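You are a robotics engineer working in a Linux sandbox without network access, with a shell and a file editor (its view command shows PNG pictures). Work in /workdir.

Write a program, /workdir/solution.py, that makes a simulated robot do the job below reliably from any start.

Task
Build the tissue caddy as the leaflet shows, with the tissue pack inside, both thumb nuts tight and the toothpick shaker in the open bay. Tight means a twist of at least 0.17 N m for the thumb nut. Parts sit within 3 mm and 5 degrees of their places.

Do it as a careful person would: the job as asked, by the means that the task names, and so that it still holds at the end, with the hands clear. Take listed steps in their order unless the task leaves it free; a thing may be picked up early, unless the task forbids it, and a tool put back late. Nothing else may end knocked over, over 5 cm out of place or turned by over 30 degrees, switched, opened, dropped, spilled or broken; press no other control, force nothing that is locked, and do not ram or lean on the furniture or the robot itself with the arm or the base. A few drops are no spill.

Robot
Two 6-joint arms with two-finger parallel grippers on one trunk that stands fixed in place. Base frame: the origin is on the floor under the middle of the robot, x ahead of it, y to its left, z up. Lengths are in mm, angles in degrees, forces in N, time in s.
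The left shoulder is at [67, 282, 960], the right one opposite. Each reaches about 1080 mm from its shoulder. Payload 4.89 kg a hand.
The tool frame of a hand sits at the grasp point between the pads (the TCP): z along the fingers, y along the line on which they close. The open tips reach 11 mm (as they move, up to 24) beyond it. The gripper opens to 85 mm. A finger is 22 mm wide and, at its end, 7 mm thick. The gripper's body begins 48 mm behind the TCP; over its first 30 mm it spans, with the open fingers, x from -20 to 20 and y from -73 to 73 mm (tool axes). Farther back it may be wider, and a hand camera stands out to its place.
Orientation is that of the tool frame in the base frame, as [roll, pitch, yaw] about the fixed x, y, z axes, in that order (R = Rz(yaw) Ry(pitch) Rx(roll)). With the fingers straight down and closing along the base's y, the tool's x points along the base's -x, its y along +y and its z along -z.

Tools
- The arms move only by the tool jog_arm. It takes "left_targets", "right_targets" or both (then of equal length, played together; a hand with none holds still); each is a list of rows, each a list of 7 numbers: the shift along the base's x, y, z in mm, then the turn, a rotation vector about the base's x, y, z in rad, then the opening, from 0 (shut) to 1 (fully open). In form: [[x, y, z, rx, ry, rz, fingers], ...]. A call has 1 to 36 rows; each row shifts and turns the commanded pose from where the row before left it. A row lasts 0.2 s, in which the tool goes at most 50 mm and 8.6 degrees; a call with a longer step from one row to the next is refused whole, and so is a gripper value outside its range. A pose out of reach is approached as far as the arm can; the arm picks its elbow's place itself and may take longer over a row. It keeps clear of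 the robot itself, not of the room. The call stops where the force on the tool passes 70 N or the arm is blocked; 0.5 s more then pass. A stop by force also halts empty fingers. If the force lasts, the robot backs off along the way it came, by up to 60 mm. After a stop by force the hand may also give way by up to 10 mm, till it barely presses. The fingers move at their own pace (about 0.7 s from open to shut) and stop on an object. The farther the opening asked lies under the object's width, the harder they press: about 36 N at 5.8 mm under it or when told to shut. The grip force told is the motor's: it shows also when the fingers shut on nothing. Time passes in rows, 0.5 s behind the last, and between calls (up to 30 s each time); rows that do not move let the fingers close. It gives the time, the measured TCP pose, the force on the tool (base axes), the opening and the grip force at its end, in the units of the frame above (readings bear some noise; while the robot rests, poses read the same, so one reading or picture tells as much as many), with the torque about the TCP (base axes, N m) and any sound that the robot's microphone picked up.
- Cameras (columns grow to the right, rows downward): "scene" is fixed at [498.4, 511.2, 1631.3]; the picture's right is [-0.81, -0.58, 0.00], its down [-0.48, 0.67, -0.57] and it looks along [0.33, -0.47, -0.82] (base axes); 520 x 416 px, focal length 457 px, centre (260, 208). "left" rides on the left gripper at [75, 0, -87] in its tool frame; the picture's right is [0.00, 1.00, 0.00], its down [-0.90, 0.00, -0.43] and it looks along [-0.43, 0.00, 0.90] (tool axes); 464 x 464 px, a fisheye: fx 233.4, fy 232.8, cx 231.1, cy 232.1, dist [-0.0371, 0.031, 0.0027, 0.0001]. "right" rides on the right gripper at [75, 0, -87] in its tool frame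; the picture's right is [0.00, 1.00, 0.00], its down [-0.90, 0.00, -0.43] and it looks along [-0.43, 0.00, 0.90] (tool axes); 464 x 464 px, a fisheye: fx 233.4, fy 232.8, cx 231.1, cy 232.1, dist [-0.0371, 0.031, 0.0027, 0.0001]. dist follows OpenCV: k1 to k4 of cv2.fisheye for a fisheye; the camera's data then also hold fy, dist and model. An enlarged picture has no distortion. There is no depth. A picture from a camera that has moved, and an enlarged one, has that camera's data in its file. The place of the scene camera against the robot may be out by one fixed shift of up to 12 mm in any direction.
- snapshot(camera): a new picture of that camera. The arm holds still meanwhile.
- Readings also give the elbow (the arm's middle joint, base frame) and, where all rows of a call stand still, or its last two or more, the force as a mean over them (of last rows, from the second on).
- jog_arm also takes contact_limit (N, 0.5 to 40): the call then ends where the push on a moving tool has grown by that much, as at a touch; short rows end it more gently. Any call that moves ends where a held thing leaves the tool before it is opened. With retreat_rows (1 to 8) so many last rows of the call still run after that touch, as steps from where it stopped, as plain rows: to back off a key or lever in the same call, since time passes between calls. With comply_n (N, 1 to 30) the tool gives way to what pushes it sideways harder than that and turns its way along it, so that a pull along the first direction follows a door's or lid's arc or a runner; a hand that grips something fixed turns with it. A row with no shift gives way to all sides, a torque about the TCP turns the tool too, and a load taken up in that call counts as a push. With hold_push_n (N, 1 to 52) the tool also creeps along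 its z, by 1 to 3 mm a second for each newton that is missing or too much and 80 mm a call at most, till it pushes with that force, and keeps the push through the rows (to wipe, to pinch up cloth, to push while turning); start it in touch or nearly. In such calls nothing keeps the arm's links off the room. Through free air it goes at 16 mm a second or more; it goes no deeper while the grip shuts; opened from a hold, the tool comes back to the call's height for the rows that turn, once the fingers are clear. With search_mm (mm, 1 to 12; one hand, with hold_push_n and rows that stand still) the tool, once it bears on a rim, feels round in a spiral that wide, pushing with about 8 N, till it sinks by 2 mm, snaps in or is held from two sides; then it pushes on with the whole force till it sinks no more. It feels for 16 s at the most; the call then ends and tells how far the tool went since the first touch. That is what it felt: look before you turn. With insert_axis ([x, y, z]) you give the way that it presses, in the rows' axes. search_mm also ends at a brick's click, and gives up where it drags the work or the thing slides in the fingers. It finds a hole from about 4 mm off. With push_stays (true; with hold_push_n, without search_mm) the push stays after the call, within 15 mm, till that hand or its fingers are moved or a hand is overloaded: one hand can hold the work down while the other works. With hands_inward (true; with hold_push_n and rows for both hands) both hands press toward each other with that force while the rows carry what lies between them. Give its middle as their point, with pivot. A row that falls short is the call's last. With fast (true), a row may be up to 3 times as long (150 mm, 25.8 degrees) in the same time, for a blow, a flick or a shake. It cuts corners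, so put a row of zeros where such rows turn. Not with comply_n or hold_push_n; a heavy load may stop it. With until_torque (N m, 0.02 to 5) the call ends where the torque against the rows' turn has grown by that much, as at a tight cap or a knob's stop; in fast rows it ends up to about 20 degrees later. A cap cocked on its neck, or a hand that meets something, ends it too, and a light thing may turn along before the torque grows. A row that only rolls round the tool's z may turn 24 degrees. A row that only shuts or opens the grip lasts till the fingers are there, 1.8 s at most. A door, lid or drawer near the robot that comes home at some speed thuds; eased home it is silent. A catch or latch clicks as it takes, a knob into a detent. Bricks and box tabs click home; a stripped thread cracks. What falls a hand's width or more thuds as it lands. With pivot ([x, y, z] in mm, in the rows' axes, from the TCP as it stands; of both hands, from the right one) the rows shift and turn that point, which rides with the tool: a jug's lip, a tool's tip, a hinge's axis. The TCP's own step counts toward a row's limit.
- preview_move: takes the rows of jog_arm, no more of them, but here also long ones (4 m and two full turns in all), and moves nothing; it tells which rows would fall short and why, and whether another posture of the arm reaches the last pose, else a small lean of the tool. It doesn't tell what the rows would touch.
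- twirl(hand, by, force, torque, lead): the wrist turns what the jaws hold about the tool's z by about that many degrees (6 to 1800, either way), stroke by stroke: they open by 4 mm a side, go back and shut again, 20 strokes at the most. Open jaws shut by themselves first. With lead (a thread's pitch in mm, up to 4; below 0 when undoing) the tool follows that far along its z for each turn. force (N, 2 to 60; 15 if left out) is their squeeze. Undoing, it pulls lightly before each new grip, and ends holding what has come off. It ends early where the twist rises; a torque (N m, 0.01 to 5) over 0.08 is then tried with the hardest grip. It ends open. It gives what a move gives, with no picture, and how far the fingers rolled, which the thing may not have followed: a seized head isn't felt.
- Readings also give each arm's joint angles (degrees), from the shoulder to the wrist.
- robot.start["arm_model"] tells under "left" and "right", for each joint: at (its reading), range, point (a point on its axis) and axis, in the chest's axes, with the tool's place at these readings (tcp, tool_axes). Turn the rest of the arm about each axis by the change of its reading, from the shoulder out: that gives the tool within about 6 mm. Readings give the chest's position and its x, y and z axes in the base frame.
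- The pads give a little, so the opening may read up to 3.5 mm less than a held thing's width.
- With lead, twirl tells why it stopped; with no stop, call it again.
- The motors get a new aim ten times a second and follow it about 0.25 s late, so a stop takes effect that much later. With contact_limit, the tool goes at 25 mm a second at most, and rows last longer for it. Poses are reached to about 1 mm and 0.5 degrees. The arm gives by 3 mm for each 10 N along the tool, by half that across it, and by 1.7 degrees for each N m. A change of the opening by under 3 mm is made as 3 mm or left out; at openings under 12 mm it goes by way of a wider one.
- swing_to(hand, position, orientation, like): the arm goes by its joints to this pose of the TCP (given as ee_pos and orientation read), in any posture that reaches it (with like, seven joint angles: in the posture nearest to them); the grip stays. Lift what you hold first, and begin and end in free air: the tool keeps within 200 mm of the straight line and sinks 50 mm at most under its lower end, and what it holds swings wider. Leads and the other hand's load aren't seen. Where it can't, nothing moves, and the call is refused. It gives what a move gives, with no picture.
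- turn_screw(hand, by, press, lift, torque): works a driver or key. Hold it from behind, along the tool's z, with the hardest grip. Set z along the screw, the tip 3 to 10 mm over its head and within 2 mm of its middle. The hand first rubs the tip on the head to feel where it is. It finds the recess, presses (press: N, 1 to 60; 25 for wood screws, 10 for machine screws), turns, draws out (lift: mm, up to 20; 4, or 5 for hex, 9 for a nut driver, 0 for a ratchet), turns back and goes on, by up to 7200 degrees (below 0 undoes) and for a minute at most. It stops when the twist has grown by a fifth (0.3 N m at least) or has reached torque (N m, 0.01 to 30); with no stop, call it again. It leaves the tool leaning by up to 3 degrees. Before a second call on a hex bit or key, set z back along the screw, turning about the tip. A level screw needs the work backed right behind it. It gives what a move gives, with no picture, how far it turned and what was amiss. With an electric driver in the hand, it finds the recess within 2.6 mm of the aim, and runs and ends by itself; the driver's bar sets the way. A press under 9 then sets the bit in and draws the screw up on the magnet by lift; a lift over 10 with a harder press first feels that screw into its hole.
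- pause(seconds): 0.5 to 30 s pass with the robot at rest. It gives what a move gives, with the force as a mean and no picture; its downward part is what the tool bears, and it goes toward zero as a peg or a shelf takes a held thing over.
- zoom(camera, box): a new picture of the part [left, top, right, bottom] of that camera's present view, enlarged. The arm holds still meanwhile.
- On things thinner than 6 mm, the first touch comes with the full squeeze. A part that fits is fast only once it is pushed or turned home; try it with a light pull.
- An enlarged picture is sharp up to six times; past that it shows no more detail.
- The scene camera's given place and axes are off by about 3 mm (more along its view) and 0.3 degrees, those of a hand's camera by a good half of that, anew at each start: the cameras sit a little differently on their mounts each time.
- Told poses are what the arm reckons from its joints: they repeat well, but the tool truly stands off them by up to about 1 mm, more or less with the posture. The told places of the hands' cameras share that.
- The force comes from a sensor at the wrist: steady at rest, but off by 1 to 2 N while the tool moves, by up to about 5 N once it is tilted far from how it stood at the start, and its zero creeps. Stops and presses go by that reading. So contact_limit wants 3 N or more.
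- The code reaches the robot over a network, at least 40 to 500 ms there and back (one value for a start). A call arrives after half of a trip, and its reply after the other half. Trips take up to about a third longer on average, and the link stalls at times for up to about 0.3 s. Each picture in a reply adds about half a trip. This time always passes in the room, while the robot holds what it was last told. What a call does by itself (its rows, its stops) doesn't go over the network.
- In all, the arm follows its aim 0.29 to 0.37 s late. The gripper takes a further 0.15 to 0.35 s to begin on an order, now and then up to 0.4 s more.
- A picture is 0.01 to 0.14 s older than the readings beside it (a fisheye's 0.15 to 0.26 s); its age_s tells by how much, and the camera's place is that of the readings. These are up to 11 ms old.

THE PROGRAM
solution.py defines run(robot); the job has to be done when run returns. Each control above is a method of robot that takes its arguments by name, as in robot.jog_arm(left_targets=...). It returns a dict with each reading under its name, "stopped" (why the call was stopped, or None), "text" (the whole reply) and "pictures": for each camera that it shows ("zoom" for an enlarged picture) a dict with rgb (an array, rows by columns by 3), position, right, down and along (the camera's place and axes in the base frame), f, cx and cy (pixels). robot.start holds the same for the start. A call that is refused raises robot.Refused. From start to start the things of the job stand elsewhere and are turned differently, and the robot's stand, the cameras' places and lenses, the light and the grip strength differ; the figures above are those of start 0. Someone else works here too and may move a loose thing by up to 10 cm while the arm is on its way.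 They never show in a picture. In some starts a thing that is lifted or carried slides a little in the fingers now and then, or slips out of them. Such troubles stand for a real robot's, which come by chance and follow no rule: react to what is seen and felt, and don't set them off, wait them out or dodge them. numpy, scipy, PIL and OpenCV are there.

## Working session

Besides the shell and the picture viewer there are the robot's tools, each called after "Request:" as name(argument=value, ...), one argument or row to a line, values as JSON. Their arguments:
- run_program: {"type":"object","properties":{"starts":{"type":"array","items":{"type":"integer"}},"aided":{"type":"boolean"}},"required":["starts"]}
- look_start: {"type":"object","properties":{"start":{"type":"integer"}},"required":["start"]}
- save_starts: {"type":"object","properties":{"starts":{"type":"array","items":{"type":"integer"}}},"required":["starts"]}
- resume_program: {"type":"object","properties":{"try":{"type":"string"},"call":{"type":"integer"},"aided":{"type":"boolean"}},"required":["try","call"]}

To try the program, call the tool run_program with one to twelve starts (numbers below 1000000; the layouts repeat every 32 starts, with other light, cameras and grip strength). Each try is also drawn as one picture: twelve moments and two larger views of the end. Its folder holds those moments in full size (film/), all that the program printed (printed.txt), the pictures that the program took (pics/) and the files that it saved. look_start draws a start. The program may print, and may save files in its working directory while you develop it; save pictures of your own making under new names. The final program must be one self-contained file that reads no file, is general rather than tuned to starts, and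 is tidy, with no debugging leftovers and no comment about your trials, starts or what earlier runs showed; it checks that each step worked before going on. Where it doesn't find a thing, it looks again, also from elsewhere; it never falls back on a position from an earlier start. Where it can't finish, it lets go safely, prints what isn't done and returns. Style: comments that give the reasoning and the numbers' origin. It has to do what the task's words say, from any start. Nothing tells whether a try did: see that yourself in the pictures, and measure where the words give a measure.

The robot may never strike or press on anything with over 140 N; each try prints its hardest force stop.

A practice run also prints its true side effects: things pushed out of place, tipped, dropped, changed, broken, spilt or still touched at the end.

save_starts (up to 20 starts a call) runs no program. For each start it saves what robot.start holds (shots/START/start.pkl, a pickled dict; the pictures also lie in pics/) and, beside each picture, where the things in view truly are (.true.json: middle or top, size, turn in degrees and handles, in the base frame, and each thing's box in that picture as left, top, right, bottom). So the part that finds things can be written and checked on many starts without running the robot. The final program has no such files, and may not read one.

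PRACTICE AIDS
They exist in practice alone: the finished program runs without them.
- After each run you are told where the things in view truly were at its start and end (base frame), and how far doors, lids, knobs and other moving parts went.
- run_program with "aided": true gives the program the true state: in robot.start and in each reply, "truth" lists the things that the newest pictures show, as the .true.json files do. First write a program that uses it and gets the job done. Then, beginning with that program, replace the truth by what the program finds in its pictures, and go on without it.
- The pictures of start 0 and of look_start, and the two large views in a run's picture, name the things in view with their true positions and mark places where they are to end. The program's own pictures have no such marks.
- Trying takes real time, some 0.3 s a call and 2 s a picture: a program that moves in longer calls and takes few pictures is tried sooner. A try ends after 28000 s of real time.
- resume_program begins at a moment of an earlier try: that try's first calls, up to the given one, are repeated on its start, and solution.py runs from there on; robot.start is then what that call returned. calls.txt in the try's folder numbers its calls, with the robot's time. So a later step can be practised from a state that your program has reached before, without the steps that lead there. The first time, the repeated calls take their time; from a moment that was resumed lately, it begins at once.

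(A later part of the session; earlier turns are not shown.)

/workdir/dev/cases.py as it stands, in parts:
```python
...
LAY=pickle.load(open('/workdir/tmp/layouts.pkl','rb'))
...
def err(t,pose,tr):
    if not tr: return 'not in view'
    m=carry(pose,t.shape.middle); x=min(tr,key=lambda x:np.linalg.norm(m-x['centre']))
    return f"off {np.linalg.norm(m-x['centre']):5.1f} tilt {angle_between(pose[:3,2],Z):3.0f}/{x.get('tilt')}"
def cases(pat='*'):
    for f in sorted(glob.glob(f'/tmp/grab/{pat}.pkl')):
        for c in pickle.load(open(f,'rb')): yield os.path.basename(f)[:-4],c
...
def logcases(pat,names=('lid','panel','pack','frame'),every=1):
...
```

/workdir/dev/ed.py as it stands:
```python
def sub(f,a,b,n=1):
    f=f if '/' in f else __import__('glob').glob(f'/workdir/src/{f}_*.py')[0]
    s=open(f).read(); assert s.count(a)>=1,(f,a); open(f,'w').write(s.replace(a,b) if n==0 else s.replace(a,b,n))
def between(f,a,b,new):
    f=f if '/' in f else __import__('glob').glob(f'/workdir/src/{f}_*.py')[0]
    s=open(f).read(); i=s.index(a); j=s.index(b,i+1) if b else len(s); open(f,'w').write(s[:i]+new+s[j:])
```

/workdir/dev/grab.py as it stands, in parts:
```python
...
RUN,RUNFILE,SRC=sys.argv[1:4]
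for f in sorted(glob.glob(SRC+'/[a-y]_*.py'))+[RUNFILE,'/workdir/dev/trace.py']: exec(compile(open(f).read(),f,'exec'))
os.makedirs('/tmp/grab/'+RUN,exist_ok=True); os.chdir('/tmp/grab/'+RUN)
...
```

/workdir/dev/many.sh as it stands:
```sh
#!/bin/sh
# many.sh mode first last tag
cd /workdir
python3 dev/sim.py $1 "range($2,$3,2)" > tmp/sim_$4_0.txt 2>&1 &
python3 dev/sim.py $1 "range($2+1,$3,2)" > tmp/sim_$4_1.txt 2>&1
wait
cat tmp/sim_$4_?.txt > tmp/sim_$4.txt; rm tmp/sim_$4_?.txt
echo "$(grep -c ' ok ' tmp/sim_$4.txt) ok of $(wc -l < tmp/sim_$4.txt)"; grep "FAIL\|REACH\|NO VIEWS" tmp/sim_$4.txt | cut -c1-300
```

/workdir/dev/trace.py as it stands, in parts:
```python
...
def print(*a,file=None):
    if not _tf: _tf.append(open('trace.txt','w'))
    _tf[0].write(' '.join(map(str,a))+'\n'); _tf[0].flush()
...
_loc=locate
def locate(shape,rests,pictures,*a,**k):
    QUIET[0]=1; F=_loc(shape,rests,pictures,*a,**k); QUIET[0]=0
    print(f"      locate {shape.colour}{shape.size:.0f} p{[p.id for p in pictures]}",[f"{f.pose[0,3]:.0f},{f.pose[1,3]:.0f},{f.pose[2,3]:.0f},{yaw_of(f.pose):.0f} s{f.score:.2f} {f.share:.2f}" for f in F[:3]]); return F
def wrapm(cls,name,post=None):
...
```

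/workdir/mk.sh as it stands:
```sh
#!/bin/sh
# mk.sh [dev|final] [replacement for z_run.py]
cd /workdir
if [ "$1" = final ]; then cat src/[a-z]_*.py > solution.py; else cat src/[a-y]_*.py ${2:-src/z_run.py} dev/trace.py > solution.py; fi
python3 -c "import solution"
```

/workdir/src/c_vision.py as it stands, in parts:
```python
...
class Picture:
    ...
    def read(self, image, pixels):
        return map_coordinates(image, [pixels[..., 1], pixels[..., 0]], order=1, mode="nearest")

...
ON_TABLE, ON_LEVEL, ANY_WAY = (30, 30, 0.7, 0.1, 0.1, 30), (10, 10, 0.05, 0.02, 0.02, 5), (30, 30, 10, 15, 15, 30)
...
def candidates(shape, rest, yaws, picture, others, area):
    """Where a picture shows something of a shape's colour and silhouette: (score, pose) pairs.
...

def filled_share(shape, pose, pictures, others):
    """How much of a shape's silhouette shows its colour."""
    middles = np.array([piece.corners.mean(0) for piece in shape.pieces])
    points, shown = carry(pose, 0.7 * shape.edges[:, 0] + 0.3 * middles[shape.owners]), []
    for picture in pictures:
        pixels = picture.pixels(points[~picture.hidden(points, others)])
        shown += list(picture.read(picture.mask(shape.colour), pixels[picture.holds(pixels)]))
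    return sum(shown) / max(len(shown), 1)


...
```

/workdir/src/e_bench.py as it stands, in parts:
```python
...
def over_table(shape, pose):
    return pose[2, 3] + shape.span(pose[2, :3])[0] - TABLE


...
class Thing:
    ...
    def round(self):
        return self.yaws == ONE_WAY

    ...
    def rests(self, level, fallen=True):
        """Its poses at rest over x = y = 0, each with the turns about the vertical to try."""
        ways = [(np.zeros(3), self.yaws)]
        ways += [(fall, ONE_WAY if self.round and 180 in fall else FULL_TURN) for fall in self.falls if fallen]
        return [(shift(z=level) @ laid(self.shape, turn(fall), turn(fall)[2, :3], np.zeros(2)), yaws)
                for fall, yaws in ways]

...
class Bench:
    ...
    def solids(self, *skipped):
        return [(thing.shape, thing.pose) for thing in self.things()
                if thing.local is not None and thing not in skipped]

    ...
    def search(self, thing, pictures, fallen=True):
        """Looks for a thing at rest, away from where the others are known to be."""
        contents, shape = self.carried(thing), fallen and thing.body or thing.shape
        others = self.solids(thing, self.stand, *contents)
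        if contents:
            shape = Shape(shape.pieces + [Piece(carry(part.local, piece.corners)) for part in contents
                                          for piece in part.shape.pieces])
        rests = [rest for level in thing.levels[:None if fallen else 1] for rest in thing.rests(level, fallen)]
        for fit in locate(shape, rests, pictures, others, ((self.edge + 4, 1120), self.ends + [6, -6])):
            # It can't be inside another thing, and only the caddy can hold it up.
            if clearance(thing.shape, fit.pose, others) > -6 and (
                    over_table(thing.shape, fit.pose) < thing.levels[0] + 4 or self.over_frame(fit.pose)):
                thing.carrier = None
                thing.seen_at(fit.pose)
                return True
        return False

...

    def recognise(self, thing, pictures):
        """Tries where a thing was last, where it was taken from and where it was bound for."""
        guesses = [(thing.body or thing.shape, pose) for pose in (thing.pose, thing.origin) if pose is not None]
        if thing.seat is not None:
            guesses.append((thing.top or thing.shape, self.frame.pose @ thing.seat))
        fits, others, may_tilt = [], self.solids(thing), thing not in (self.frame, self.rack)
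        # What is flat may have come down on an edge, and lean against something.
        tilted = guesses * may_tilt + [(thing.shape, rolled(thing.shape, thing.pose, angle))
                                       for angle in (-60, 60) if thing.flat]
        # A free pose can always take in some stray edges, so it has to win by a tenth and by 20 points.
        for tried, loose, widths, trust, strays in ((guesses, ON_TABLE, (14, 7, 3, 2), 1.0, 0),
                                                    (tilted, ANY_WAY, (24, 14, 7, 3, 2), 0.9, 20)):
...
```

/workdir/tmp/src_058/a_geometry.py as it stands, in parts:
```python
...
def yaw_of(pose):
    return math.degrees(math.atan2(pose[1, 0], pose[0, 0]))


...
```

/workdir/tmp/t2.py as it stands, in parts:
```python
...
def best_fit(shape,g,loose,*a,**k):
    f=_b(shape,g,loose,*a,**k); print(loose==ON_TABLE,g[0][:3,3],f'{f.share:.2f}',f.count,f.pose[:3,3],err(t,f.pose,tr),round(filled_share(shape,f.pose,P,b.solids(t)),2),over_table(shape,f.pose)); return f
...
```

```bash
cd /workdir; cat > tmp/t3.py <<'EOF'
exec(open('/workdir/dev/cases.py').read())
for pat,N in [('057_start13',297),('057_start3',292),('058_start27',263),('029_start78',305),('058_start5',305),('057_start17',288),('058_start9',326)]:
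  for run,n,b,t,P,tr,fo in logcases(pat,names=('lid',)):
    if n!=N: continue
    b.edge,b.ends=LAY[int(run.split('start')[1])%32]['edge'],LAY[int(run.split('start')[1])%32]['ends']
    others=b.solids(t,b.stand); print(run,n,fo[:50])
    G=sorted([g for rest,yaws in t.rests(12) for p in P for g in candidates(t.shape,rest,yaws,p,others,((b.edge+4,1120),b.ends+[6,-6]))],key=lambda g:-g[0])[:5]
    for s,g in G:
        f=best_fit(t.shape,[g],ANY_WAY,P,b.solids(t),(24,14,7,3,2))
        print(f'   score {s:.2f}',err(t,g,tr),f'-> {f.share:.2f} n{f.count} fill {filled_share(t.shape,f.pose,P,b.solids(t)):.2f} low {over_table(t.shape,f.pose):.0f}',err(t,f.pose,tr))
EOF
python3 tmp/t3.py
```

```text
057_start13 297 found (839.96,-133.22,752.00) yaw 160.14 tilt 0.00
   score 0.63 off  29.5 tilt   0/25 -> 0.92 n437 fill 0.99 low -1 off   1.5 tilt  26/25
   score 0.50 off  33.4 tilt   0/25 -> 0.92 n437 fill 0.99 low -1 off   1.5 tilt  26/25
   score 0.25 off 214.3 tilt   0/25 -> 0.02 n5 fill 0.24 low 2 off 221.8 tilt   7/25
   score 0.17 off 228.2 tilt   0/25 -> 0.22 n64 fill 0.16 low -38 off 254.0 tilt  37/25
   score 0.15 off 239.1 tilt   0/25 -> 0.02 n4 fill 0.22 low 4 off 230.9 tilt   4/25
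057_start3 292 found (835.85,-59.76,752.00) yaw 111.63 tilt 0.00
   score 0.39 off  43.0 tilt   0/37 -> 0.90 n399 fill 0.97 low -0 off   0.7 tilt  37/37
   score 0.29 off  53.0 tilt   0/37 -> 0.51 n223 fill 0.72 low -8 off  48.9 tilt  36/37
   score 0.27 off 187.5 tilt   0/37 -> 0.17 n48 fill 0.30 low -13 off 179.8 tilt  27/37
   score 0.11 off 194.0 tilt   0/37 -> 0.32 n76 fill 0.22 low -63 off 189.4 tilt  48/37
   score 0.03 off 203.8 tilt   0/37 -> 0.00 n0 fill 0.26 low 12 off 203.8 tilt   0/37
058_start27 263 trying again: the lid is lost
   score 0.41 off 159.4 tilt   0/7 -> 0.23 n77 fill 0.47 low -11 off 146.3 tilt  23/7
   score 0.24 off 249.6 tilt   0/7 -> 0.13 n56 fill 0.45 low -1 off 235.7 tilt   9/7
   score 0.18 off  83.9 tilt   0/7 -> 0.95 n142 fill 0.90 low 1 off  83.2 tilt   7/7
   score 0.18 off  80.8 tilt   0/7 -> 0.75 n138 fill 0.95 low -13 off  92.9 tilt   6/7
   score 0.11 off  95.3 tilt   0/7 -> 0.39 n99 fill 0.78 low -32 off  90.3 tilt  56/7
029_start78 305 found (821.61,-113.09,752.00) yaw 163.15 tilt 0.00
   score 0.49 off  42.4 tilt   0/35 -> 0.93 n372 fill 1.00 low -0 off   0.6 tilt  35/35
   score 0.46 off  41.9 tilt   0/35 -> 0.93 n372 fill 1.00 low -0 off   0.6 tilt  35/35
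   score 0.27 off  89.9 tilt   0/35 -> 0.33 n148 fill 0.68 low -59 off  81.8 tilt  29/35
   score 0.21 off 170.6 tilt   0/35 -> 0.23 n73 fill 0.13 low 3 off 190.8 tilt   5/35
058_start5 305 found (712.92,-66.22,818.18) yaw 113.39 tilt 0.01
   score 0.33 off 253.6 tilt   0/68 -> 0.06 n19 fill 0.16 low -2 off 294.8 tilt  11/68
   score 0.20 off 263.0 tilt   0/68 -> 0.10 n30 fill 0.17 low 7 off 284.3 tilt   5/68
   score 0.19 off  45.9 tilt   0/68 -> 0.93 n373 fill 0.97 low -6 off   2.3 tilt  67/68
   score 0.16 off  59.6 tilt   0/68 -> 0.94 n416 fill 0.98 low -0 off   1.3 tilt  67/68
057_start17 288 found (803.83,-209.38,752.00) yaw 81.18 tilt 0.00
   score 0.77 off   3.2 tilt   0/9 -> 0.72 n395 fill 1.00 low -4 off   4.5 tilt  12/9
   score 0.65 off   4.9 tilt   0/9 -> 0.72 n394 fill 1.00 low -4 off   4.5 tilt  12/9
   score 0.19 off 116.8 tilt   0/9 -> 0.27 n105 fill 0.45 low -2 off 129.5 tilt   9/9
058_start9 326 trying again: the lid is lost
   score 0.28 off 783.9 tilt   0/180 -> 0.08 n21 fill 0.26 low -2 off 785.3 tilt  11/180
   score 0.07 off 769.1 tilt   0/180 -> 0.01 n2 fill 0.32 low 12 off 769.1 tilt   0/180
   score 0.06 off 781.2 tilt   0/180 -> 0.18 n74 fill 0.54 low -42 off 781.7 tilt  39/180
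   score 0.05 off 767.9 tilt   0/180 -> 0.00 n0 fill 0.32 low 12 off 767.9 tilt   0/180
```

```bash
cd /workdir; cat > tmp/e.py <<'EOF'
import sys; sys.path.insert(0,'dev')
from ed import *
between('c','def locate(','def filled_share','''def sightings(shape, rests, pictures, others, area):
    """The best candidates in all of the pictures, for each way that a shape can rest."""
    found = []
    for rest, yaws in rests:
        pairs = [pair for picture in pictures for pair in candidates(shape, rest, yaws, picture, others, area)]
        found += sorted(pairs, key=lambda pair: -pair[0])[:6]
    return [(score, pose) for score, pose in found if score > 0.25]


def locate(shape, sighted, pictures, others):
    """The sightings that the pictures' edges bear out, as Fits, the most convincing first."""
    fits = []
    for score, guess in sighted:
        fit = best_fit(shape, [guess], ON_TABLE, pictures, others, (8, 4, 2))
        if fit.share > (0.3 if score > 0.65 else 0.4) and fit.count >= 10:  # a clear silhouette counts, too
            fits.append((fit.share + score, fit))
    return [fit for _, fit in sorted(fits, key=lambda pair: -pair[0])]


''')
sub('e','''        for fit in locate(shape, rests, pictures, others, ((self.edge + 4, 1120), self.ends + [6, -6])):
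''','''        sighted = sightings(shape, rests, pictures, others, ((self.edge + 4, 1120), self.ends + [6, -6]))
        if fallen and thing.flat and self.recognise(thing, pictures, *[pose for _, pose in sighted]):  # if tilted, too
            return True
        for fit in locate(shape, sighted, pictures, others):
''')
sub('e','''    def recognise(self, thing, pictures):
        """Tries where a thing was last, where it was taken from and where it was bound for."""
        guesses = [(thing.body or thing.shape, pose) for pose in (thing.pose, thing.origin) if pose is not None]
''','''    def recognise(self, thing, pictures, *hints):
        """Tries where a thing was last, where it was taken from, where it was bound for and any hints."""
        guesses = [(thing.body or thing.shape, pose)
                   for pose in (thing.pose, thing.origin, *hints) if pose is not None]
''')
sub('dev/trace.py','''[f"{f.pose[0,3]:.0f},{f.pose[1,3]:.0f},{f.pose[2,3]:.0f},{yaw_of(f.pose):.0f} s{f.score:.2f} {f.share:.2f}" for f in F[:3]]''','''[f"{f.pose[0,3]:.0f},{f.pose[1,3]:.0f},{f.pose[2,3]:.0f},{yaw_of(f.pose):.0f} {f.share:.2f}" for f in F[:3]]''')
EOF
python3 tmp/e.py; grep -n "score" src/*.py | grep -v "^src/c_vision"; cat > tmp/t3.py <<'EOF'
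exec(open('/workdir/dev/cases.py').read())
for pat in sys.argv[1:]:
  for run,n,b,t,P,tr,fo in logcases(pat,names=('lid','panel')):
    b.edge,b.ends=LAY[int(run.split('start')[1])%32]['edge'],LAY[int(run.split('start')[1])%32]['ends']
    if b.recognise(t,P): continue
    t0=time.time(); s=b.search(t,P); e=err(t,t.pose,tr)
    print(run,n,t.name,'search',s,e,f'{time.time()-t0:.0f}s',flush=True)
EOF
(python3 tmp/t3.py '05[0-8]_*' > tmp/r1.txt 2>&1 & python3 tmp/t3.py '0[34]*' '02[59]_*' > tmp/r2.txt 2>&1; wait); cat tmp/r1.txt tmp/r2.txt
```

```text
056_start343 10 lid search True off   2.7 tilt  12/10 4s
057_start0 295 lid search True off   0.9 tilt   5/175 4s
057_start13 297 lid search True off   1.5 tilt  26/25 4s
057_start17 288 lid search True off   9.0 tilt   0/9 4s
057_start19 303 lid search True off   1.4 tilt   0/0 4s
057_start3 292 lid search True off   0.7 tilt  37/37 4s
057_start5 294 lid search True off   1.8 tilt   8/9 3s
058_start27 263 lid search False off  93.6 tilt   0/7 3s
058_start27 314 lid search True off   1.3 tilt   0/180 4s
058_start3 365 lid search True off   0.8 tilt  10/10 3s
058_start5 305 lid search False off  45.5 tilt  18/68 3s
058_start9 326 lid search False off 881.4 tilt   0/180 2s
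058_start9 358 lid search False off 881.4 tilt   0/180 3s
058_start9 390 lid search False off 881.4 tilt   0/180 2s
058_start9 422 lid search False off 881.4 tilt   0/180 2s
058_start9 454 lid search False off 881.4 tilt   0/180 2s
031_start137 73 cross panel search True off  46.2 tilt   0/0 4s
032_start161 283 cross panel search True off   1.8 tilt  90/90 3s
034_start49 144 cross panel search False off   1.6 tilt   0/0 2s
025_start65 203 cross panel search True off   1.3 tilt  90/90 3s
029_start110 419 short panel search True off   1.7 tilt  90/90 2s
029_start78 305 lid search True off   0.6 tilt  35/35 4s
```

```bash
cd /workdir; grep -B12 -A16 "^\[73 .*find_again cross" runs/031_start137/trace.txt | cut -c1-150; cat > tmp/t2.py <<'EOF'
exec(open('/workdir/dev/cases.py').read())
_b=best_fit
def best_fit(shape,g,loose,*a,**k):
    f=_b(shape,g,loose,*a,**k)
    if f.share>.5: print(loose==ON_TABLE,g[0][:3,3],f'{f.share:.2f}',f.count,f.pose[:3,3],err(t,f.pose,tr),round(filled_share(shape,f.pose,P,b.solids(t)),2),over_table(shape,f.pose))
    return f
for run,n,b,t,P,tr,fo in logcases('031_start137',names=('panel',)):
    if n!=73: continue
    print([(x.name,x.middle) for x in b.panels],t.middle,[x['centre'] for x in tr]); b.search(t,P); print(t.middle)
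    cv2.imwrite('tmp/a.png',np.hstack([cv2.resize(p.rgb[...,::-1],(600,600)) for p in P]))
EOF
python3 tmp/t2.py
```

```text
   grasp cross panel   14.0   left [885.26 212.98 808.7 ] (30.149025117601518, array([-0.,  0.,  0.])) goal (720.71,-119.99,756.00) yaw -30.29 tilt 0.
      best pine92 p[24] 0.00 n0 d [-0. -0.  0. -0.  0. -0.]
trying again: the cross panel isn't where it was
[62 134s] recover 
[63 136s] find_again frame
      best walnut273 p[25, 26] 0.93 n489 d [ 0.5  -0.75 -0.37 -0.01  0.   -0.11]
      best walnut273 p[25, 26] 0.11 n59 d [-18.11  -4.07   0.    -0.    -0.    -4.04]
   found (774.17,-30.07,740.00) yaw 59.60 tilt 0.00
[68 148s] find_again rack
      best black243 p[27, 28] 0.32 n57 d [ 0.57  0.51 -0.05 -0.    0.    0.11]
      locate black273 p[27, 28] ['860,258,740,30 s0.70 0.60', '860,258,740,30 s0.51 0.60', '875,233,740,30 s0.58 0.48']
   found (860.03,257.72,740.00) yaw 30.15 tilt 0.00
[73 160s] find_again cross panel
      best pine92 p[29, 30] 0.40 n54 d [-12.25  -6.55   0.41  -0.01  -0.    -1.04]
      best pine92 p[29, 30] 0.43 n56 d [-6.04  3.59  1.15 -2.8  16.8  -9.05]
      locate pine92 p[29, 30] ['905,248,741,28 s0.67 0.64', '905,248,741,28 s0.60 0.64', '846,215,740,31 s0.66 0.56']
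      locate pine92 p[31, 32] ['907,247,742,31 s0.67 0.83', '907,247,742,31 s0.60 0.83', '848,212,740,29 s0.44 0.60']
      locate pine92 p[33, 34] ['905,245,740,31 s0.60 0.70', '905,245,740,31 s0.47 0.69', '848,212,740,29 s0.37 0.67']
      locate pine92 p[35, 36] ['908,246,741,34 s0.61 0.63', '848,210,740,29 s0.53 0.65', '908,246,741,34 s0.47 0.63']
   found (930.27,268.97,742.50) yaw -16.46 tilt 90.00
[94 208s] fit cross panel 
[94 208s] hand_over cross panel 
   grasp cross panel   14.0 right [913.07 210.76 742.5 ] (-16.460313058960015, array([ 86.31, -25.5 ,   0.  ])) goal (721.03,-120.63,756.00) yaw -30.4
   grasp cross panel   14.0 left [913.07 210.76 742.5 ] (163.53968694104, array([ 86.31, -25.5 ,   0.  ])) goal (721.03,-120.63,756.00) yaw 149.60 til
[94 208s] set_aside cross panel
   grasp cross panel   left [926.38 255.78 756.96] (-106.46031305932067, array([ 0., -0.,  0.])) goal (741.12,180.00,940.00) yaw 0.00 tilt 45.00
   grasp cross panel   left [926.38 255.78 756.96] (-106.46031305932067, array([ 0., -0.,  0.])) goal (741.12,180.00,940.00) yaw 0.00 tilt 45.00
   grasp cross panel   left [926.38 255.78 756.96] (-106.46031305932067, array([ 0., -0.,  0.])) goal (741.12,180.00,940.00) yaw 0.00 tilt 45.00
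   grasp cross panel   left [926.38 255.78 756.96] (-106.46031305932067, array([ 0., -0.,  0.])) goal (741.12,180.00,940.00) yaw 0.00 tilt 45.00
[('short panel', array([908.2, 174.7, 778.8])), ('short panel', array([892.2, 202.4, 778.8])), ('cross panel', array([876.1, 230. , 778.8])), ('cross panel', array([860. , 257.7, 778.8])), ('cross panel', array([844. , 285.4, 778.8])), ('long panel', array([827.9, 313.1, 778.8])), ('long panel', array([811.8, 340.7, 778.8]))] [876.1 230.  778.8] [[908.0, 174.0, 779.0], [860.0, 257.0, 779.0], [828.0, 312.0, 779.0], [908.0, 174.0, 779.0], [860.0, 257.0, 779.0], [828.0, 312.0, 779.0]]
True [912. 244. 740.] 0.63 90 [904.7 248.5 740.5] off  46.1 tilt   0/0 0.93 0.5233247770082698
True [838. 202. 740.] 0.56 83 [845.6 215.4 740.2] off  44.7 tilt   0/0 0.96 0.22847803074455442
True [906. 250. 740.] 0.63 90 [904.7 248.5 740.5] off  46.1 tilt   0/0 0.93 0.521608336580357
True [834. 210. 740.] 0.55 82 [845.6 215.4 740.2] off  44.7 tilt   0/0 0.96 0.22289175899982183
False [912. 244. 740.] 0.75 110 [905.1 247.8 747.8] off  46.4 tilt   1/0 0.95 7.495170696783589
False [838. 202. 740.] 0.77 125 [845.7 213.  748.6] off  46.2 tilt   0/0 0.97 8.630962146634488
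False [906. 250. 740.] 0.75 110 [905.1 247.8 747.8] off  46.4 tilt   1/0 0.95 7.494897400373588
False [834. 210. 740.] 0.77 125 [845.7 213.  748.6] off  46.2 tilt   0/0 0.97 8.631088907442631
False [807.2 180.  742.5] 0.52 66 [815.3 180.7 762.2] off  72.7 tilt 113/0 0.64 -19.578556477614143
False [868.8 180.  742.5] 0.52 66 [870.  196.6 741.1] off  72.0 tilt  67/0 0.65 -16.78047812041484
False [909.1 256.6 742.5] 0.51 58 [903.6 248.7 755.3] off  71.9 tilt 111/0 0.56 -24.12841370209094
False [954.9 215.4 742.5] 0.52 59 [950.2 220.1 737.2] off  70.2 tilt  67/0 0.61 -20.00895774166497
[845.6 213.1 779.4]
```

View /workdir/tmp/a.png

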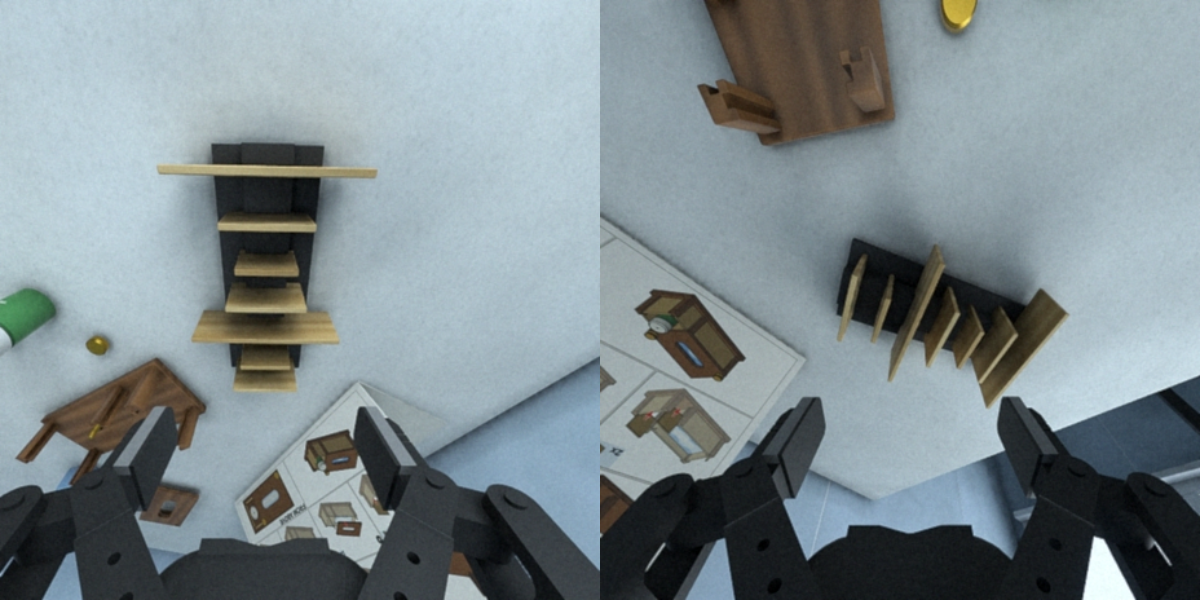

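```bash
cd /workdir; ./mk.sh final; python3 dev/lint.py | grep -v "no doc"; awk 'length>119' solution.py; wc -l solution.py; cp solution.py tmp/final_v13.py; rm -rf tmp/src_v13; cp -r src tmp/src_v13; LIMIT=300 sh dev/many.sh p 0 8 p
```

```text
unused run 2089
2098 solution.py
8 ok of 8
```

Request:
run_program(
  starts=[346,347,348,349,350,351,352,353,354,355,356,357],
)

```text
start 346: the program ran to its end; ended at 1117 s after 415 calls; force stops 0; side effects: none; picture: runs/059_start346/film.png
truly, at the start (base frame, mm): caddy frame middle [880.0, -4.0, 787.0], turned -96.0 degrees; cross panel middle [825.0, 242.0, 779.0], turned -28.0 degrees; cross panel middle [871.0, 326.0, 779.0], turned -28.0 degrees; cross panel middle [901.0, 383.0, 779.0], turned -28.0 degrees; long panel middle [916.0, 411.0, 779.0], turned -28.0 degrees; long panel middle [855.0, 298.0, 779.0], turned -28.0 degrees; short panel middle [840.0, 270.0, 779.0], turned -28.0 degrees; short panel middle [886.0, 354.0, 779.0], turned -28.0 degrees; tissue pack middle [716.0, -169.0, 765.0], turned -82.0 degrees; slotted lid middle [846.0, -253.0, 756.0], turned -84.0 degrees; toothpick shaker middle [656.0, 189.0, 783.0], turned -14.0 degrees; thumb nut middle [725.0, -18.0, 747.0], turned -28.0 degrees; thumb nut middle [714.0, 121.0, 747.0], turned 15.0 degrees; panel stand middle [871.0, 326.0, 753.0], turned -118.0 degrees
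truly, at the end (base frame, mm): caddy frame middle [784.0, 47.0, 787.0], turned -88.0 degrees; cross panel middle [781.0, 152.0, 787.0], turned 2.0 degrees; cross panel middle [786.0, 2.0, 787.0], turned 2.0 degrees; cross panel middle [787.0, -58.0, 787.0], turned 1.0 degrees; long panel middle [823.0, 78.0, 787.0], turned -88.0 degrees; long panel middle [743.0, 76.0, 787.0], turned -88.0 degrees; short panel middle [826.0, -27.0, 787.0], turned -89.0 degrees; short panel middle [746.0, -29.0, 787.0], turned -88.0 degrees; tissue pack middle [785.0, 78.0, 781.0], turned -89.0 degrees; slotted lid middle [784.0, 77.0, 822.0], turned 92.0 degrees; toothpick shaker middle [787.0, -29.0, 799.0], turned -90.0 degrees; thumb nut middle [825.0, 3.0, 833.0], turned 74.0 degrees; thumb nut middle [741.0, 151.0, 833.0], turned 113.0 degrees; panel stand middle [871.0, 327.0, 753.0], turned -118.0 degrees; lid rest middle [847.0, -253.0, 746.0], turned -84.0 degrees

start 347: the program ran to its end; ended at 1021 s after 360 calls; force stops 0; side effects: none; picture: runs/059_start347/film.png
truly, at the start (base frame, mm): caddy frame middle [801.0, -122.0, 787.0], turned 9.0 degrees; cross panel middle [894.0, 107.0, 779.0], turned -15.0 degrees; cross panel middle [918.0, 200.0, 779.0], turned -15.0 degrees; cross panel middle [934.0, 262.0, 779.0], turned -15.0 degrees; long panel middle [942.0, 293.0, 779.0], turned -15.0 degrees; long panel middle [910.0, 169.0, 779.0], turned -15.0 degrees; short panel middle [902.0, 138.0, 779.0], turned -15.0 degrees; short panel middle [926.0, 231.0, 779.0], turned -15.0 degrees; tissue pack middle [725.0, -364.0, 765.0], turned -165.0 degrees; slotted lid middle [882.0, -316.0, 756.0], turned -95.0 degrees; toothpick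 shaker middle [798.0, 284.0, 783.0], turned -66.0 degrees; thumb nut middle [969.0, -66.0, 747.0], turned -157.0 degrees; thumb nut middle [855.0, 51.0, 747.0], turned -13.0 degrees; lid rest middle [882.0, -316.0, 746.0], turned -95.0 degrees
truly, at the end (base frame, mm): caddy frame middle [741.0, -83.0, 787.0], turned 57.0 degrees; cross panel middle [766.0, -45.0, 787.0], turned -33.0 degrees; cross panel middle [684.0, -171.0, 787.0], turned -33.0 degrees; cross panel middle [799.0, 5.0, 787.0], turned -33.0 degrees; long panel middle [758.0, -130.0, 787.0], turned 57.0 degrees; long panel middle [691.0, -86.0, 787.0], turned 57.0 degrees; short panel middle [816.0, -41.0, 787.0], turned 57.0 degrees; short panel middle [749.0, 3.0, 787.0], turned 57.0 degrees; tissue pack middle [725.0, -107.0, 781.0], turned -123.0 degrees; slotted lid middle [725.0, -108.0, 822.0], turned -123.0 degrees; toothpick shaker middle [782.0, -19.0, 799.0], turned -55.0 degrees; thumb nut middle [718.0, -193.0, 833.0], turned -80.0 degrees; thumb nut middle [732.0, -23.0, 833.0], turned 102.0 degrees

start 348: the program ran to its end; ended at 1030 s after 337 calls; force stops 0; side effects: tc nut1 on the floor; picture: runs/059_start348/film.png
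truly, at the start (base frame, mm): caddy frame middle [930.0, -23.0, 787.0], turned 98.0 degrees; cross panel middle [809.0, 146.0, 779.0], turned -13.0 degrees; cross panel middle [831.0, 240.0, 779.0], turned -13.0 degrees; cross panel middle [845.0, 302.0, 779.0], turned -13.0 degrees; long panel middle [852.0, 333.0, 779.0], turned -13.0 degrees; long panel middle [824.0, 209.0, 779.0], turned -13.0 degrees; short panel middle [816.0, 177.0, 779.0], turned -13.0 degrees; short panel middle [838.0, 271.0, 779.0], turned -13.0 degrees; tissue pack middle [826.0, -259.0, 765.0], turned 55.0 degrees; slotted lid middle [953.0, -299.0, 756.0], turned -88.0 degrees; toothpick shaker middle [812.0, -89.0, 783.0], turned -153.0 degrees; thumb nut middle [782.0, -17.0, 747.0], turned -145.0 degrees; thumb nut middle [742.0, 42.0, 747.0], turned 94.0 degrees; lid rest middle [953.0, -299.0, 746.0], turned -88.0 degrees; panel stand middle [831.0, 240.0, 753.0], turned -103.0 degrees
truly, at the end (base frame, mm): caddy frame middle [930.0, -23.0, 787.0], turned 98.0 degrees; cross panel middle [809.0, 146.0, 779.0], turned -13.0 degrees; cross panel middle [831.0, 240.0, 779.0], turned -13.0 degrees; cross panel middle [845.0, 302.0, 779.0], turned -13.0 degrees; long panel middle [852.0, 333.0, 779.0], turned -13.0 degrees; long panel middle [824.0, 209.0, 779.0], turned -13.0 degrees; short panel middle [816.0, 177.0, 779.0], turned -13.0 degrees; short panel middle [838.0, 271.0, 779.0], turned -13.0 degrees; tissue pack middle [826.0, -259.0, 765.0], turned 55.0 degrees; slotted lid middle [953.0, -299.0, 756.0], turned -88.0 degrees; toothpick shaker middle [740.0, -218.0, 783.0], turned -153.0 degrees; thumb nut middle [749.0, -359.0, 747.0], turned -175.0 degrees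; panel stand middle [831.0, 240.0, 753.0], turned -103.0 degrees
Not done: bringing the frame within reach and all that follows it in the leaflet, because the thumb nut is lost.

start 349: the program ran to its end; ended at 1038 s after 341 calls; force stops 0; side effects: none; picture: runs/059_start349/film.png
truly, at the start (base frame, mm): caddy frame middle [744.0, -116.0, 787.0], turned 11.0 degrees; cross panel middle [921.0, 102.0, 779.0], turned 3.0 degrees; cross panel middle [917.0, 198.0, 779.0], turned 3.0 degrees; cross panel middle [914.0, 262.0, 779.0], turned 3.0 degrees; long panel middle [913.0, 294.0, 779.0], turned 3.0 degrees; long panel middle [918.0, 166.0, 779.0], turned 3.0 degrees; short panel middle [920.0, 134.0, 779.0], turned 3.0 degrees; short panel middle [916.0, 230.0, 779.0], turned 3.0 degrees; tissue pack middle [738.0, -315.0, 765.0], turned -100.0 degrees; slotted lid middle [905.0, -356.0, 756.0], turned -91.0 degrees; toothpick shaker middle [717.0, 145.0, 783.0], turned -122.0 degrees; thumb nut middle [765.0, 70.0, 747.0], turned 155.0 degrees; thumb nut middle [642.0, -245.0, 747.0], turned -43.0 degrees; lid rest middle [905.0, -356.0, 746.0], turned -91.0 degrees
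truly, at the end (base frame, mm): caddy frame middle [727.0, -97.0, 787.0], turned 50.0 degrees; cross panel middle [795.0, -17.0, 787.0], turned -40.0 degrees; cross panel middle [659.0, -177.0, 787.0], turned -40.0 degrees; cross panel middle [756.0, -63.0, 787.0], turned -40.0 degrees; long panel middle [738.0, -145.0, 787.0], turned 49.0 degrees; long panel middle [677.0, -94.0, 787.0], turned 50.0 degrees; short panel middle [806.0, -65.0, 787.0], turned 50.0 degrees; short panel middle [745.0, -13.0, 787.0], turned 50.0 degrees; tissue pack middle [707.0, -119.0, 781.0], turned -130.0 degrees; slotted lid middle [708.0, -120.0, 822.0], turned 50.0 degrees; toothpick shaker middle [776.0, -39.0, 799.0], turned -48.0 degrees; thumb nut middle [725.0, -36.0, 833.0], turned -87.0 degrees; thumb nut middle [689.0, -203.0, 833.0], turned 24.0 degrees

start 350: the program ran to its end; ended at 1393 s after 461 calls; force stops 0; side effects: none; picture: runs/059_start350/film.png
truly, at the start (base frame, mm): caddy frame middle [877.0, -24.0, 787.0], turned -92.0 degrees; cross panel middle [728.0, 176.0, 779.0], turned -28.0 degrees; cross panel middle [773.0, 260.0, 779.0], turned -28.0 degrees; cross panel middle [803.0, 317.0, 779.0], turned -28.0 degrees; long panel middle [818.0, 345.0, 779.0], turned -28.0 degrees; long panel middle [758.0, 232.0, 779.0], turned -28.0 degrees; short panel middle [743.0, 204.0, 779.0], turned -28.0 degrees; short panel middle [788.0, 289.0, 779.0], turned -28.0 degrees; tissue pack middle [744.0, -296.0, 765.0], turned 167.0 degrees; slotted lid middle [889.0, -294.0, 756.0], turned -89.0 degrees; toothpick shaker middle [753.0, -69.0, 783.0], turned 8.0 degrees; thumb nut middle [1009.0, 174.0, 747.0], turned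 -91.0 degrees; thumb nut middle [971.0, -111.0, 747.0], turned -90.0 degrees; panel stand middle [773.0, 260.0, 753.0], turned -118.0 degrees
truly, at the end (base frame, mm): caddy frame middle [750.0, -24.0, 787.0], turned -99.0 degrees; cross panel middle [744.0, -69.0, 787.0], turned -9.0 degrees; cross panel middle [767.0, 80.0, 787.0], turned -9.0 degrees; cross panel middle [734.0, -128.0, 787.0], turned -9.0 degrees; long panel middle [715.0, 12.0, 787.0], turned -99.0 degrees; long panel middle [794.0, -1.0, 787.0], turned -99.0 degrees; short panel middle [698.0, -92.0, 787.0], turned -99.0 degrees; short panel middle [777.0, -104.0, 787.0], turned -99.0 degrees; tissue pack middle [755.0, 6.0, 781.0], turned -99.0 degrees; slotted lid middle [755.0, 7.0, 822.0], turned 81.0 degrees; toothpick shaker middle [738.0, -97.0, 799.0], turned 37.0 degrees; thumb nut middle [727.0, 86.0, 833.0], turned 24.0 degrees; thumb nut middle [782.0, -75.0, 833.0], turned 32.0 degrees; panel stand middle [774.0, 261.0, 753.0], turned -118.0 degrees

start 351: the program ran to its end; ended at 1160 s after 380 calls; force stops 0; side effects: none; picture: runs/059_start351/film.png
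truly, at the start (base frame, mm): caddy frame middle [864.0, -64.0, 787.0], turned -103.0 degrees; cross panel middle [908.0, 118.0, 779.0], turned -11.0 degrees; cross panel middle [925.0, 213.0, 779.0], turned -11.0 degrees; cross panel middle [937.0, 275.0, 779.0], turned -11.0 degrees; long panel middle [943.0, 307.0, 779.0], turned -11.0 degrees; long panel middle [920.0, 181.0, 779.0], turned -11.0 degrees; short panel middle [914.0, 150.0, 779.0], turned -11.0 degrees; short panel middle [931.0, 244.0, 779.0], turned -11.0 degrees; tissue pack middle [732.0, -321.0, 765.0], turned -99.0 degrees; slotted lid middle [931.0, -338.0, 756.0], turned -64.0 degrees; toothpick shaker middle [996.0, -118.0, 783.0], turned -7.0 degrees; thumb nut middle [711.0, -71.0, 747.0], turned -43.0 degrees; thumb nut middle [1010.0, -60.0, 747.0], turned 162.0 degrees; panel stand middle [925.0, 213.0, 753.0], turned -101.0 degrees
truly, at the end (base frame, mm): caddy frame middle [777.0, 56.0, 787.0], turned -71.0 degrees; cross panel middle [792.0, 14.0, 787.0], turned 19.0 degrees; cross panel middle [743.0, 155.0, 787.0], turned 19.0 degrees; cross panel middle [812.0, -42.0, 787.0], turned 19.0 degrees; long panel middle [730.0, 72.0, 787.0], turned -71.0 degrees; long panel middle [806.0, 97.0, 787.0], turned -71.0 degrees; short panel middle [764.0, -27.0, 787.0], turned -71.0 degrees; short panel middle [839.0, -1.0, 787.0], turned -71.0 degrees; tissue pack middle [768.0, 85.0, 781.0], turned -71.0 degrees; slotted lid middle [768.0, 86.0, 822.0], turned 109.0 degrees; toothpick shaker middle [802.0, -13.0, 799.0], turned 55.0 degrees; thumb nut middle [705.0, 143.0, 833.0], turned 88.0 degrees; thumb nut middle [830.0, 27.0, 833.0], turned -82.0 degrees

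start 352: the program ran to its end; ended at 1096 s after 375 calls; force stops 0; side effects: none; picture: runs/059_start352/film.png
truly, at the start (base frame, mm): caddy frame middle [848.0, 42.0, 787.0], turned -98.0 degrees; cross panel middle [905.0, 253.0, 779.0], turned 13.0 degrees; cross panel middle [884.0, 347.0, 779.0], turned 13.0 degrees; cross panel middle [870.0, 409.0, 779.0], turned 13.0 degrees; long panel middle [863.0, 440.0, 779.0], turned 13.0 degrees; long panel middle [891.0, 315.0, 779.0], turned 13.0 degrees; short panel middle [898.0, 284.0, 779.0], turned 13.0 degrees; short panel middle [877.0, 378.0, 779.0], turned 13.0 degrees; tissue pack middle [686.0, -110.0, 765.0], turned -141.0 degrees; slotted lid middle [875.0, -265.0, 756.0], turned -62.0 degrees; toothpick shaker middle [1000.0, 29.0, 783.0], turned 18.0 degrees; thumb nut middle [711.0, 244.0, 747.0], turned -73.0 degrees; thumb nut middle [946.0, -31.0, 747.0], turned -94.0 degrees
truly, at the end (base frame, mm): caddy frame middle [782.0, 53.0, 787.0], turned -74.0 degrees; cross panel middle [753.0, 153.0, 787.0], turned 16.0 degrees; cross panel middle [796.0, 10.0, 787.0], turned 16.0 degrees; cross panel middle [812.0, -48.0, 787.0], turned 16.0 degrees; long panel middle [812.0, 93.0, 787.0], turned -74.0 degrees; long panel middle [736.0, 71.0, 787.0], turned -74.0 degrees; short panel middle [765.0, -30.0, 787.0], turned -74.0 degrees; short panel middle [841.0, -8.0, 787.0], turned -74.0 degrees; tissue pack middle [774.0, 82.0, 781.0], turned -74.0 degrees; slotted lid middle [774.0, 82.0, 822.0], turned 106.0 degrees; toothpick shaker middle [803.0, -18.0, 799.0], turned 79.0 degrees; thumb nut middle [714.0, 142.0, 833.0], turned 33.0 degrees; thumb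 nut middle [833.0, 21.0, 833.0], turned -2.0 degrees; panel stand middle [884.0, 347.0, 753.0], turned -77.0 degrees

start 353: the program ran to its end; ended at 1133 s after 422 calls; force stops 0; side effects: none; picture: runs/059_start353/film.png
truly, at the start (base frame, mm): caddy frame middle [879.0, -28.0, 787.0], turned -86.0 degrees; cross panel middle [871.0, 187.0, 779.0], turned -24.0 degrees; cross panel middle [910.0, 275.0, 779.0], turned -24.0 degrees; cross panel middle [936.0, 333.0, 779.0], turned -24.0 degrees; long panel middle [949.0, 362.0, 779.0], turned -24.0 degrees; long panel middle [897.0, 246.0, 779.0], turned -24.0 degrees; short panel middle [884.0, 216.0, 779.0], turned -24.0 degrees; short panel middle [923.0, 304.0, 779.0], turned -24.0 degrees; tissue pack middle [787.0, -246.0, 765.0], turned -93.0 degrees; slotted lid middle [933.0, -326.0, 756.0], turned -58.0 degrees; toothpick shaker middle [751.0, -19.0, 783.0], turned 64.0 degrees; thumb nut middle [689.0, 90.0, 747.0], turned -146.0 degrees; thumb nut middle [985.0, 17.0, 747.0], turned 95.0 degrees; lid rest middle [933.0, -326.0, 746.0], turned -58.0 degrees
truly, at the end (base frame, mm): caddy frame middle [770.0, 2.0, 787.0], turned -109.0 degrees; cross panel middle [756.0, -41.0, 787.0], turned -19.0 degrees; cross panel middle [804.0, 101.0, 787.0], turned -19.0 degrees; cross panel middle [735.0, -97.0, 787.0], turned -19.0 degrees; long panel middle [817.0, 17.0, 787.0], turned 71.0 degrees; long panel middle [741.0, 43.0, 787.0], turned 71.0 degrees; short panel middle [708.0, -56.0, 787.0], turned -109.0 degrees; short panel middle [783.0, -82.0, 787.0], turned -109.0 degrees; tissue pack middle [779.0, 30.0, 781.0], turned -109.0 degrees; slotted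 lid middle [779.0, 30.0, 822.0], turned 71.0 degrees; toothpick shaker middle [745.0, -68.0, 799.0], turned 174.0 degrees; thumb nut middle [766.0, 114.0, 833.0], turned -14.0 degrees; thumb nut middle [793.0, -54.0, 833.0], turned -171.0 degrees

start 354: the program ran to its end; ended at 1097 s after 347 calls; force stops 0; side effects: none; picture: runs/059_start354/film.png
truly, at the start (base frame, mm): caddy frame middle [840.0, -125.0, 787.0], turned 2.0 degrees; cross panel middle [866.0, 124.0, 779.0], turned 5.0 degrees; cross panel middle [857.0, 219.0, 779.0], turned 5.0 degrees; cross panel middle [851.0, 283.0, 779.0], turned 5.0 degrees; long panel middle [848.0, 315.0, 779.0], turned 5.0 degrees; long panel middle [860.0, 187.0, 779.0], turned 5.0 degrees; short panel middle [863.0, 156.0, 779.0], turned 5.0 degrees; short panel middle [854.0, 251.0, 779.0], turned 5.0 degrees; tissue pack middle [717.0, -331.0, 765.0], turned 147.0 degrees; slotted lid middle [850.0, -369.0, 756.0], turned -90.0 degrees; toothpick shaker middle [669.0, 266.0, 783.0], turned 66.0 degrees; thumb nut middle [685.0, -93.0, 747.0], turned 150.0 degrees; thumb nut middle [679.0, -149.0, 747.0], turned -26.0 degrees; black tray middle [215.0, 830.0, 755.0], turned 0.0 degrees
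truly, at the end (base frame, mm): caddy frame middle [742.0, 19.0, 787.0], turned -6.0 degrees; cross panel middle [846.0, 8.0, 787.0], turned -96.0 degrees; cross panel middle [637.0, 30.0, 787.0], turned -96.0 degrees; long panel middle [708.0, -17.0, 787.0], turned -6.0 degrees; long panel middle [716.0, 62.0, 787.0], turned -6.0 degrees; short panel middle [812.0, -29.0, 787.0], turned -6.0 degrees; short panel middle [820.0, 51.0, 787.0], turned -6.0 degrees; tissue pack middle [711.0, 23.0, 781.0], turned 175.0 degrees; slotted lid middle [712.0, 22.0, 822.0], turned -6.0 degrees; toothpick shaker middle [817.0, 11.0, 799.0], turned 54.0 degrees; thumb nut middle [791.0, 54.0, 833.0], turned -117.0 degrees; thumb nut middle [633.0, -10.0, 833.0], turned 84.0 degrees; lid rest middle [851.0, -369.0, 746.0], turned -90.0 degrees

start 355: the program ran to its end; ended at 1240 s after 436 calls; force stops 0; side effects: none; picture: runs/059_start355/film.png
truly, at the start (base frame, mm): caddy frame middle [861.0, -48.0, 787.0], turned -90.0 degrees; cross panel middle [889.0, 132.0, 779.0], turned -16.0 degrees; cross panel middle [914.0, 225.0, 779.0], turned -16.0 degrees; cross panel middle [932.0, 286.0, 779.0], turned -16.0 degrees; long panel middle [940.0, 317.0, 779.0], turned -16.0 degrees; long panel middle [906.0, 194.0, 779.0], turned -16.0 degrees; short panel middle [897.0, 163.0, 779.0], turned -16.0 degrees; short panel middle [923.0, 256.0, 779.0], turned -16.0 degrees; tissue pack middle [734.0, -257.0, 765.0], turned -127.0 degrees; slotted lid middle [895.0, -273.0, 756.0], turned -88.0 degrees; toothpick shaker middle [698.0, 126.0, 783.0], turned 93.0 degrees; thumb nut middle [742.0, -52.0, 747.0], turned 128.0 degrees; thumb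 nut middle [750.0, -156.0, 747.0], turned 8.0 degrees; panel stand middle [914.0, 225.0, 753.0], turned -106.0 degrees
truly, at the end (base frame, mm): caddy frame middle [756.0, 55.0, 787.0], turned -42.0 degrees; cross panel middle [789.0, 25.0, 787.0], turned 48.0 degrees; cross panel middle [833.0, -16.0, 787.0], turned 48.0 degrees; long panel middle [760.0, 104.0, 787.0], turned -42.0 degrees; long panel middle [706.0, 46.0, 787.0], turned -42.0 degrees; short panel middle [784.0, -25.0, 787.0], turned -42.0 degrees; short panel middle [838.0, 35.0, 787.0], turned -42.0 degrees; tissue pack middle [734.0, 76.0, 781.0], turned 138.0 degrees; slotted lid middle [733.0, 75.0, 822.0], turned -42.0 degrees; toothpick shaker middle [812.0, 3.0, 799.0], turned 73.0 degrees; thumb nut middle [816.0, 54.0, 833.0], turned -132.0 degrees; thumb nut middle [651.0, 95.0, 833.0], turned 164.0 degrees

start 356: the program ran to its end; ended at 1127 s after 399 calls; force stops 0; side effects: none; picture: runs/059_start356/film.png
truly, at the start (base frame, mm): caddy frame middle [910.0, -130.0, 787.0], turned -125.0 degrees; cross panel middle [852.0, 72.0, 779.0], turned -4.0 degrees; cross panel middle [859.0, 167.0, 779.0], turned -4.0 degrees; cross panel middle [864.0, 231.0, 779.0], turned -4.0 degrees; long panel middle [866.0, 263.0, 779.0], turned -4.0 degrees; long panel middle [856.0, 135.0, 779.0], turned -4.0 degrees; short panel middle [854.0, 104.0, 779.0], turned -4.0 degrees; short panel middle [861.0, 199.0, 779.0], turned -4.0 degrees; tissue pack middle [758.0, -360.0, 765.0], turned -21.0 degrees; slotted lid middle [960.0, -387.0, 756.0], turned -61.0 degrees; toothpick shaker middle [706.0, -65.0, 783.0], turned 128.0 degrees; thumb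 nut middle [704.0, -194.0, 747.0], turned -124.0 degrees; thumb nut middle [1000.0, 29.0, 747.0], turned -177.0 degrees; panel stand middle [859.0, 167.0, 753.0], turned -94.0 degrees
truly, at the end (base frame, mm): caddy frame middle [732.0, -23.0, 787.0], turned -83.0 degrees; cross panel middle [737.0, -68.0, 787.0], turned 7.0 degrees; cross panel middle [720.0, 82.0, 787.0], turned 7.0 degrees; cross panel middle [743.0, -127.0, 787.0], turned 7.0 degrees; long panel middle [688.0, 2.0, 787.0], turned -83.0 degrees; long panel middle [768.0, 11.0, 787.0], turned -83.0 degrees; short panel middle [700.0, -102.0, 787.0], turned -83.0 degrees; short panel middle [780.0, -93.0, 787.0], turned -83.0 degrees; tissue pack middle [729.0, 6.0, 781.0], turned 97.0 degrees; slotted lid middle [728.0, 7.0, 822.0], turned 96.0 degrees; toothpick shaker middle [740.0, -98.0, 799.0], turned 66.0 degrees; thumb nut middle [680.0, 76.0, 833.0], turned -51.0 degrees; thumb nut middle [776.0, -63.0, 833.0], turned -43.0 degrees

start 357: the program ran to its end; ended at 1008 s after 370 calls; force stops 0; side effects: none; picture: runs/059_start357/film.png
truly, at the start (base frame, mm): caddy frame middle [811.0, -102.0, 787.0], turned -175.0 degrees; cross panel middle [802.0, 86.0, 779.0], turned 9.0 degrees; cross panel middle [787.0, 181.0, 779.0], turned 9.0 degrees; cross panel middle [777.0, 244.0, 779.0], turned 9.0 degrees; long panel middle [772.0, 276.0, 779.0], turned 9.0 degrees; long panel middle [792.0, 149.0, 779.0], turned 9.0 degrees; short panel middle [797.0, 118.0, 779.0], turned 9.0 degrees; short panel middle [782.0, 212.0, 779.0], turned 9.0 degrees; tissue pack middle [733.0, -321.0, 765.0], turned -42.0 degrees; slotted lid middle [892.0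, -280.0, 756.0], turned -89.0 degrees; toothpick shaker middle [953.0, 264.0, 783.0], turned 91.0 degrees; thumb nut middle [794.0, 17.0, 747.0], turned 115.0 degrees; thumb nut middle [650.0, -208.0, 747.0], turned -87.0 degrees; panel stand middle [787.0, 181.0, 753.0], turned -81.0 degrees; lid rest middle [892.0, -280.0, 746.0], turned -89.0 degrees
truly, at the end (base frame, mm): caddy frame middle [701.0, -46.0, 787.0], turned 113.0 degrees; cross panel middle [741.0, -143.0, 787.0], turned 23.0 degrees; cross panel middle [684.0, -5.0, 787.0], turned 23.0 degrees; cross panel middle [660.0, 51.0, 787.0], turned 23.0 degrees; long panel middle [749.0, -58.0, 787.0], turned -67.0 degrees; long panel middle [676.0, -90.0, 787.0], turned -67.0 degrees; short panel middle [709.0, 38.0, 787.0], turned -67.0 degrees; short panel middle [635.0, 7.0, 787.0], turned -67.0 degrees; tissue pack middle [711.0, -73.0, 781.0], turned -67.0 degrees; slotted lid middle [713.0, -74.0, 822.0], turned -67.0 degrees; toothpick shaker middle [672.0, 22.0, 799.0], turned 46.0 degrees; thumb nut middle [778.0, -127.0, 833.0], turned -141.0 degrees; thumb nut middle [646.0, -20.0, 833.0], turned 23.0 degrees; panel stand middle [787.0, 181.0, 753.0], turned -81.0 degrees
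```

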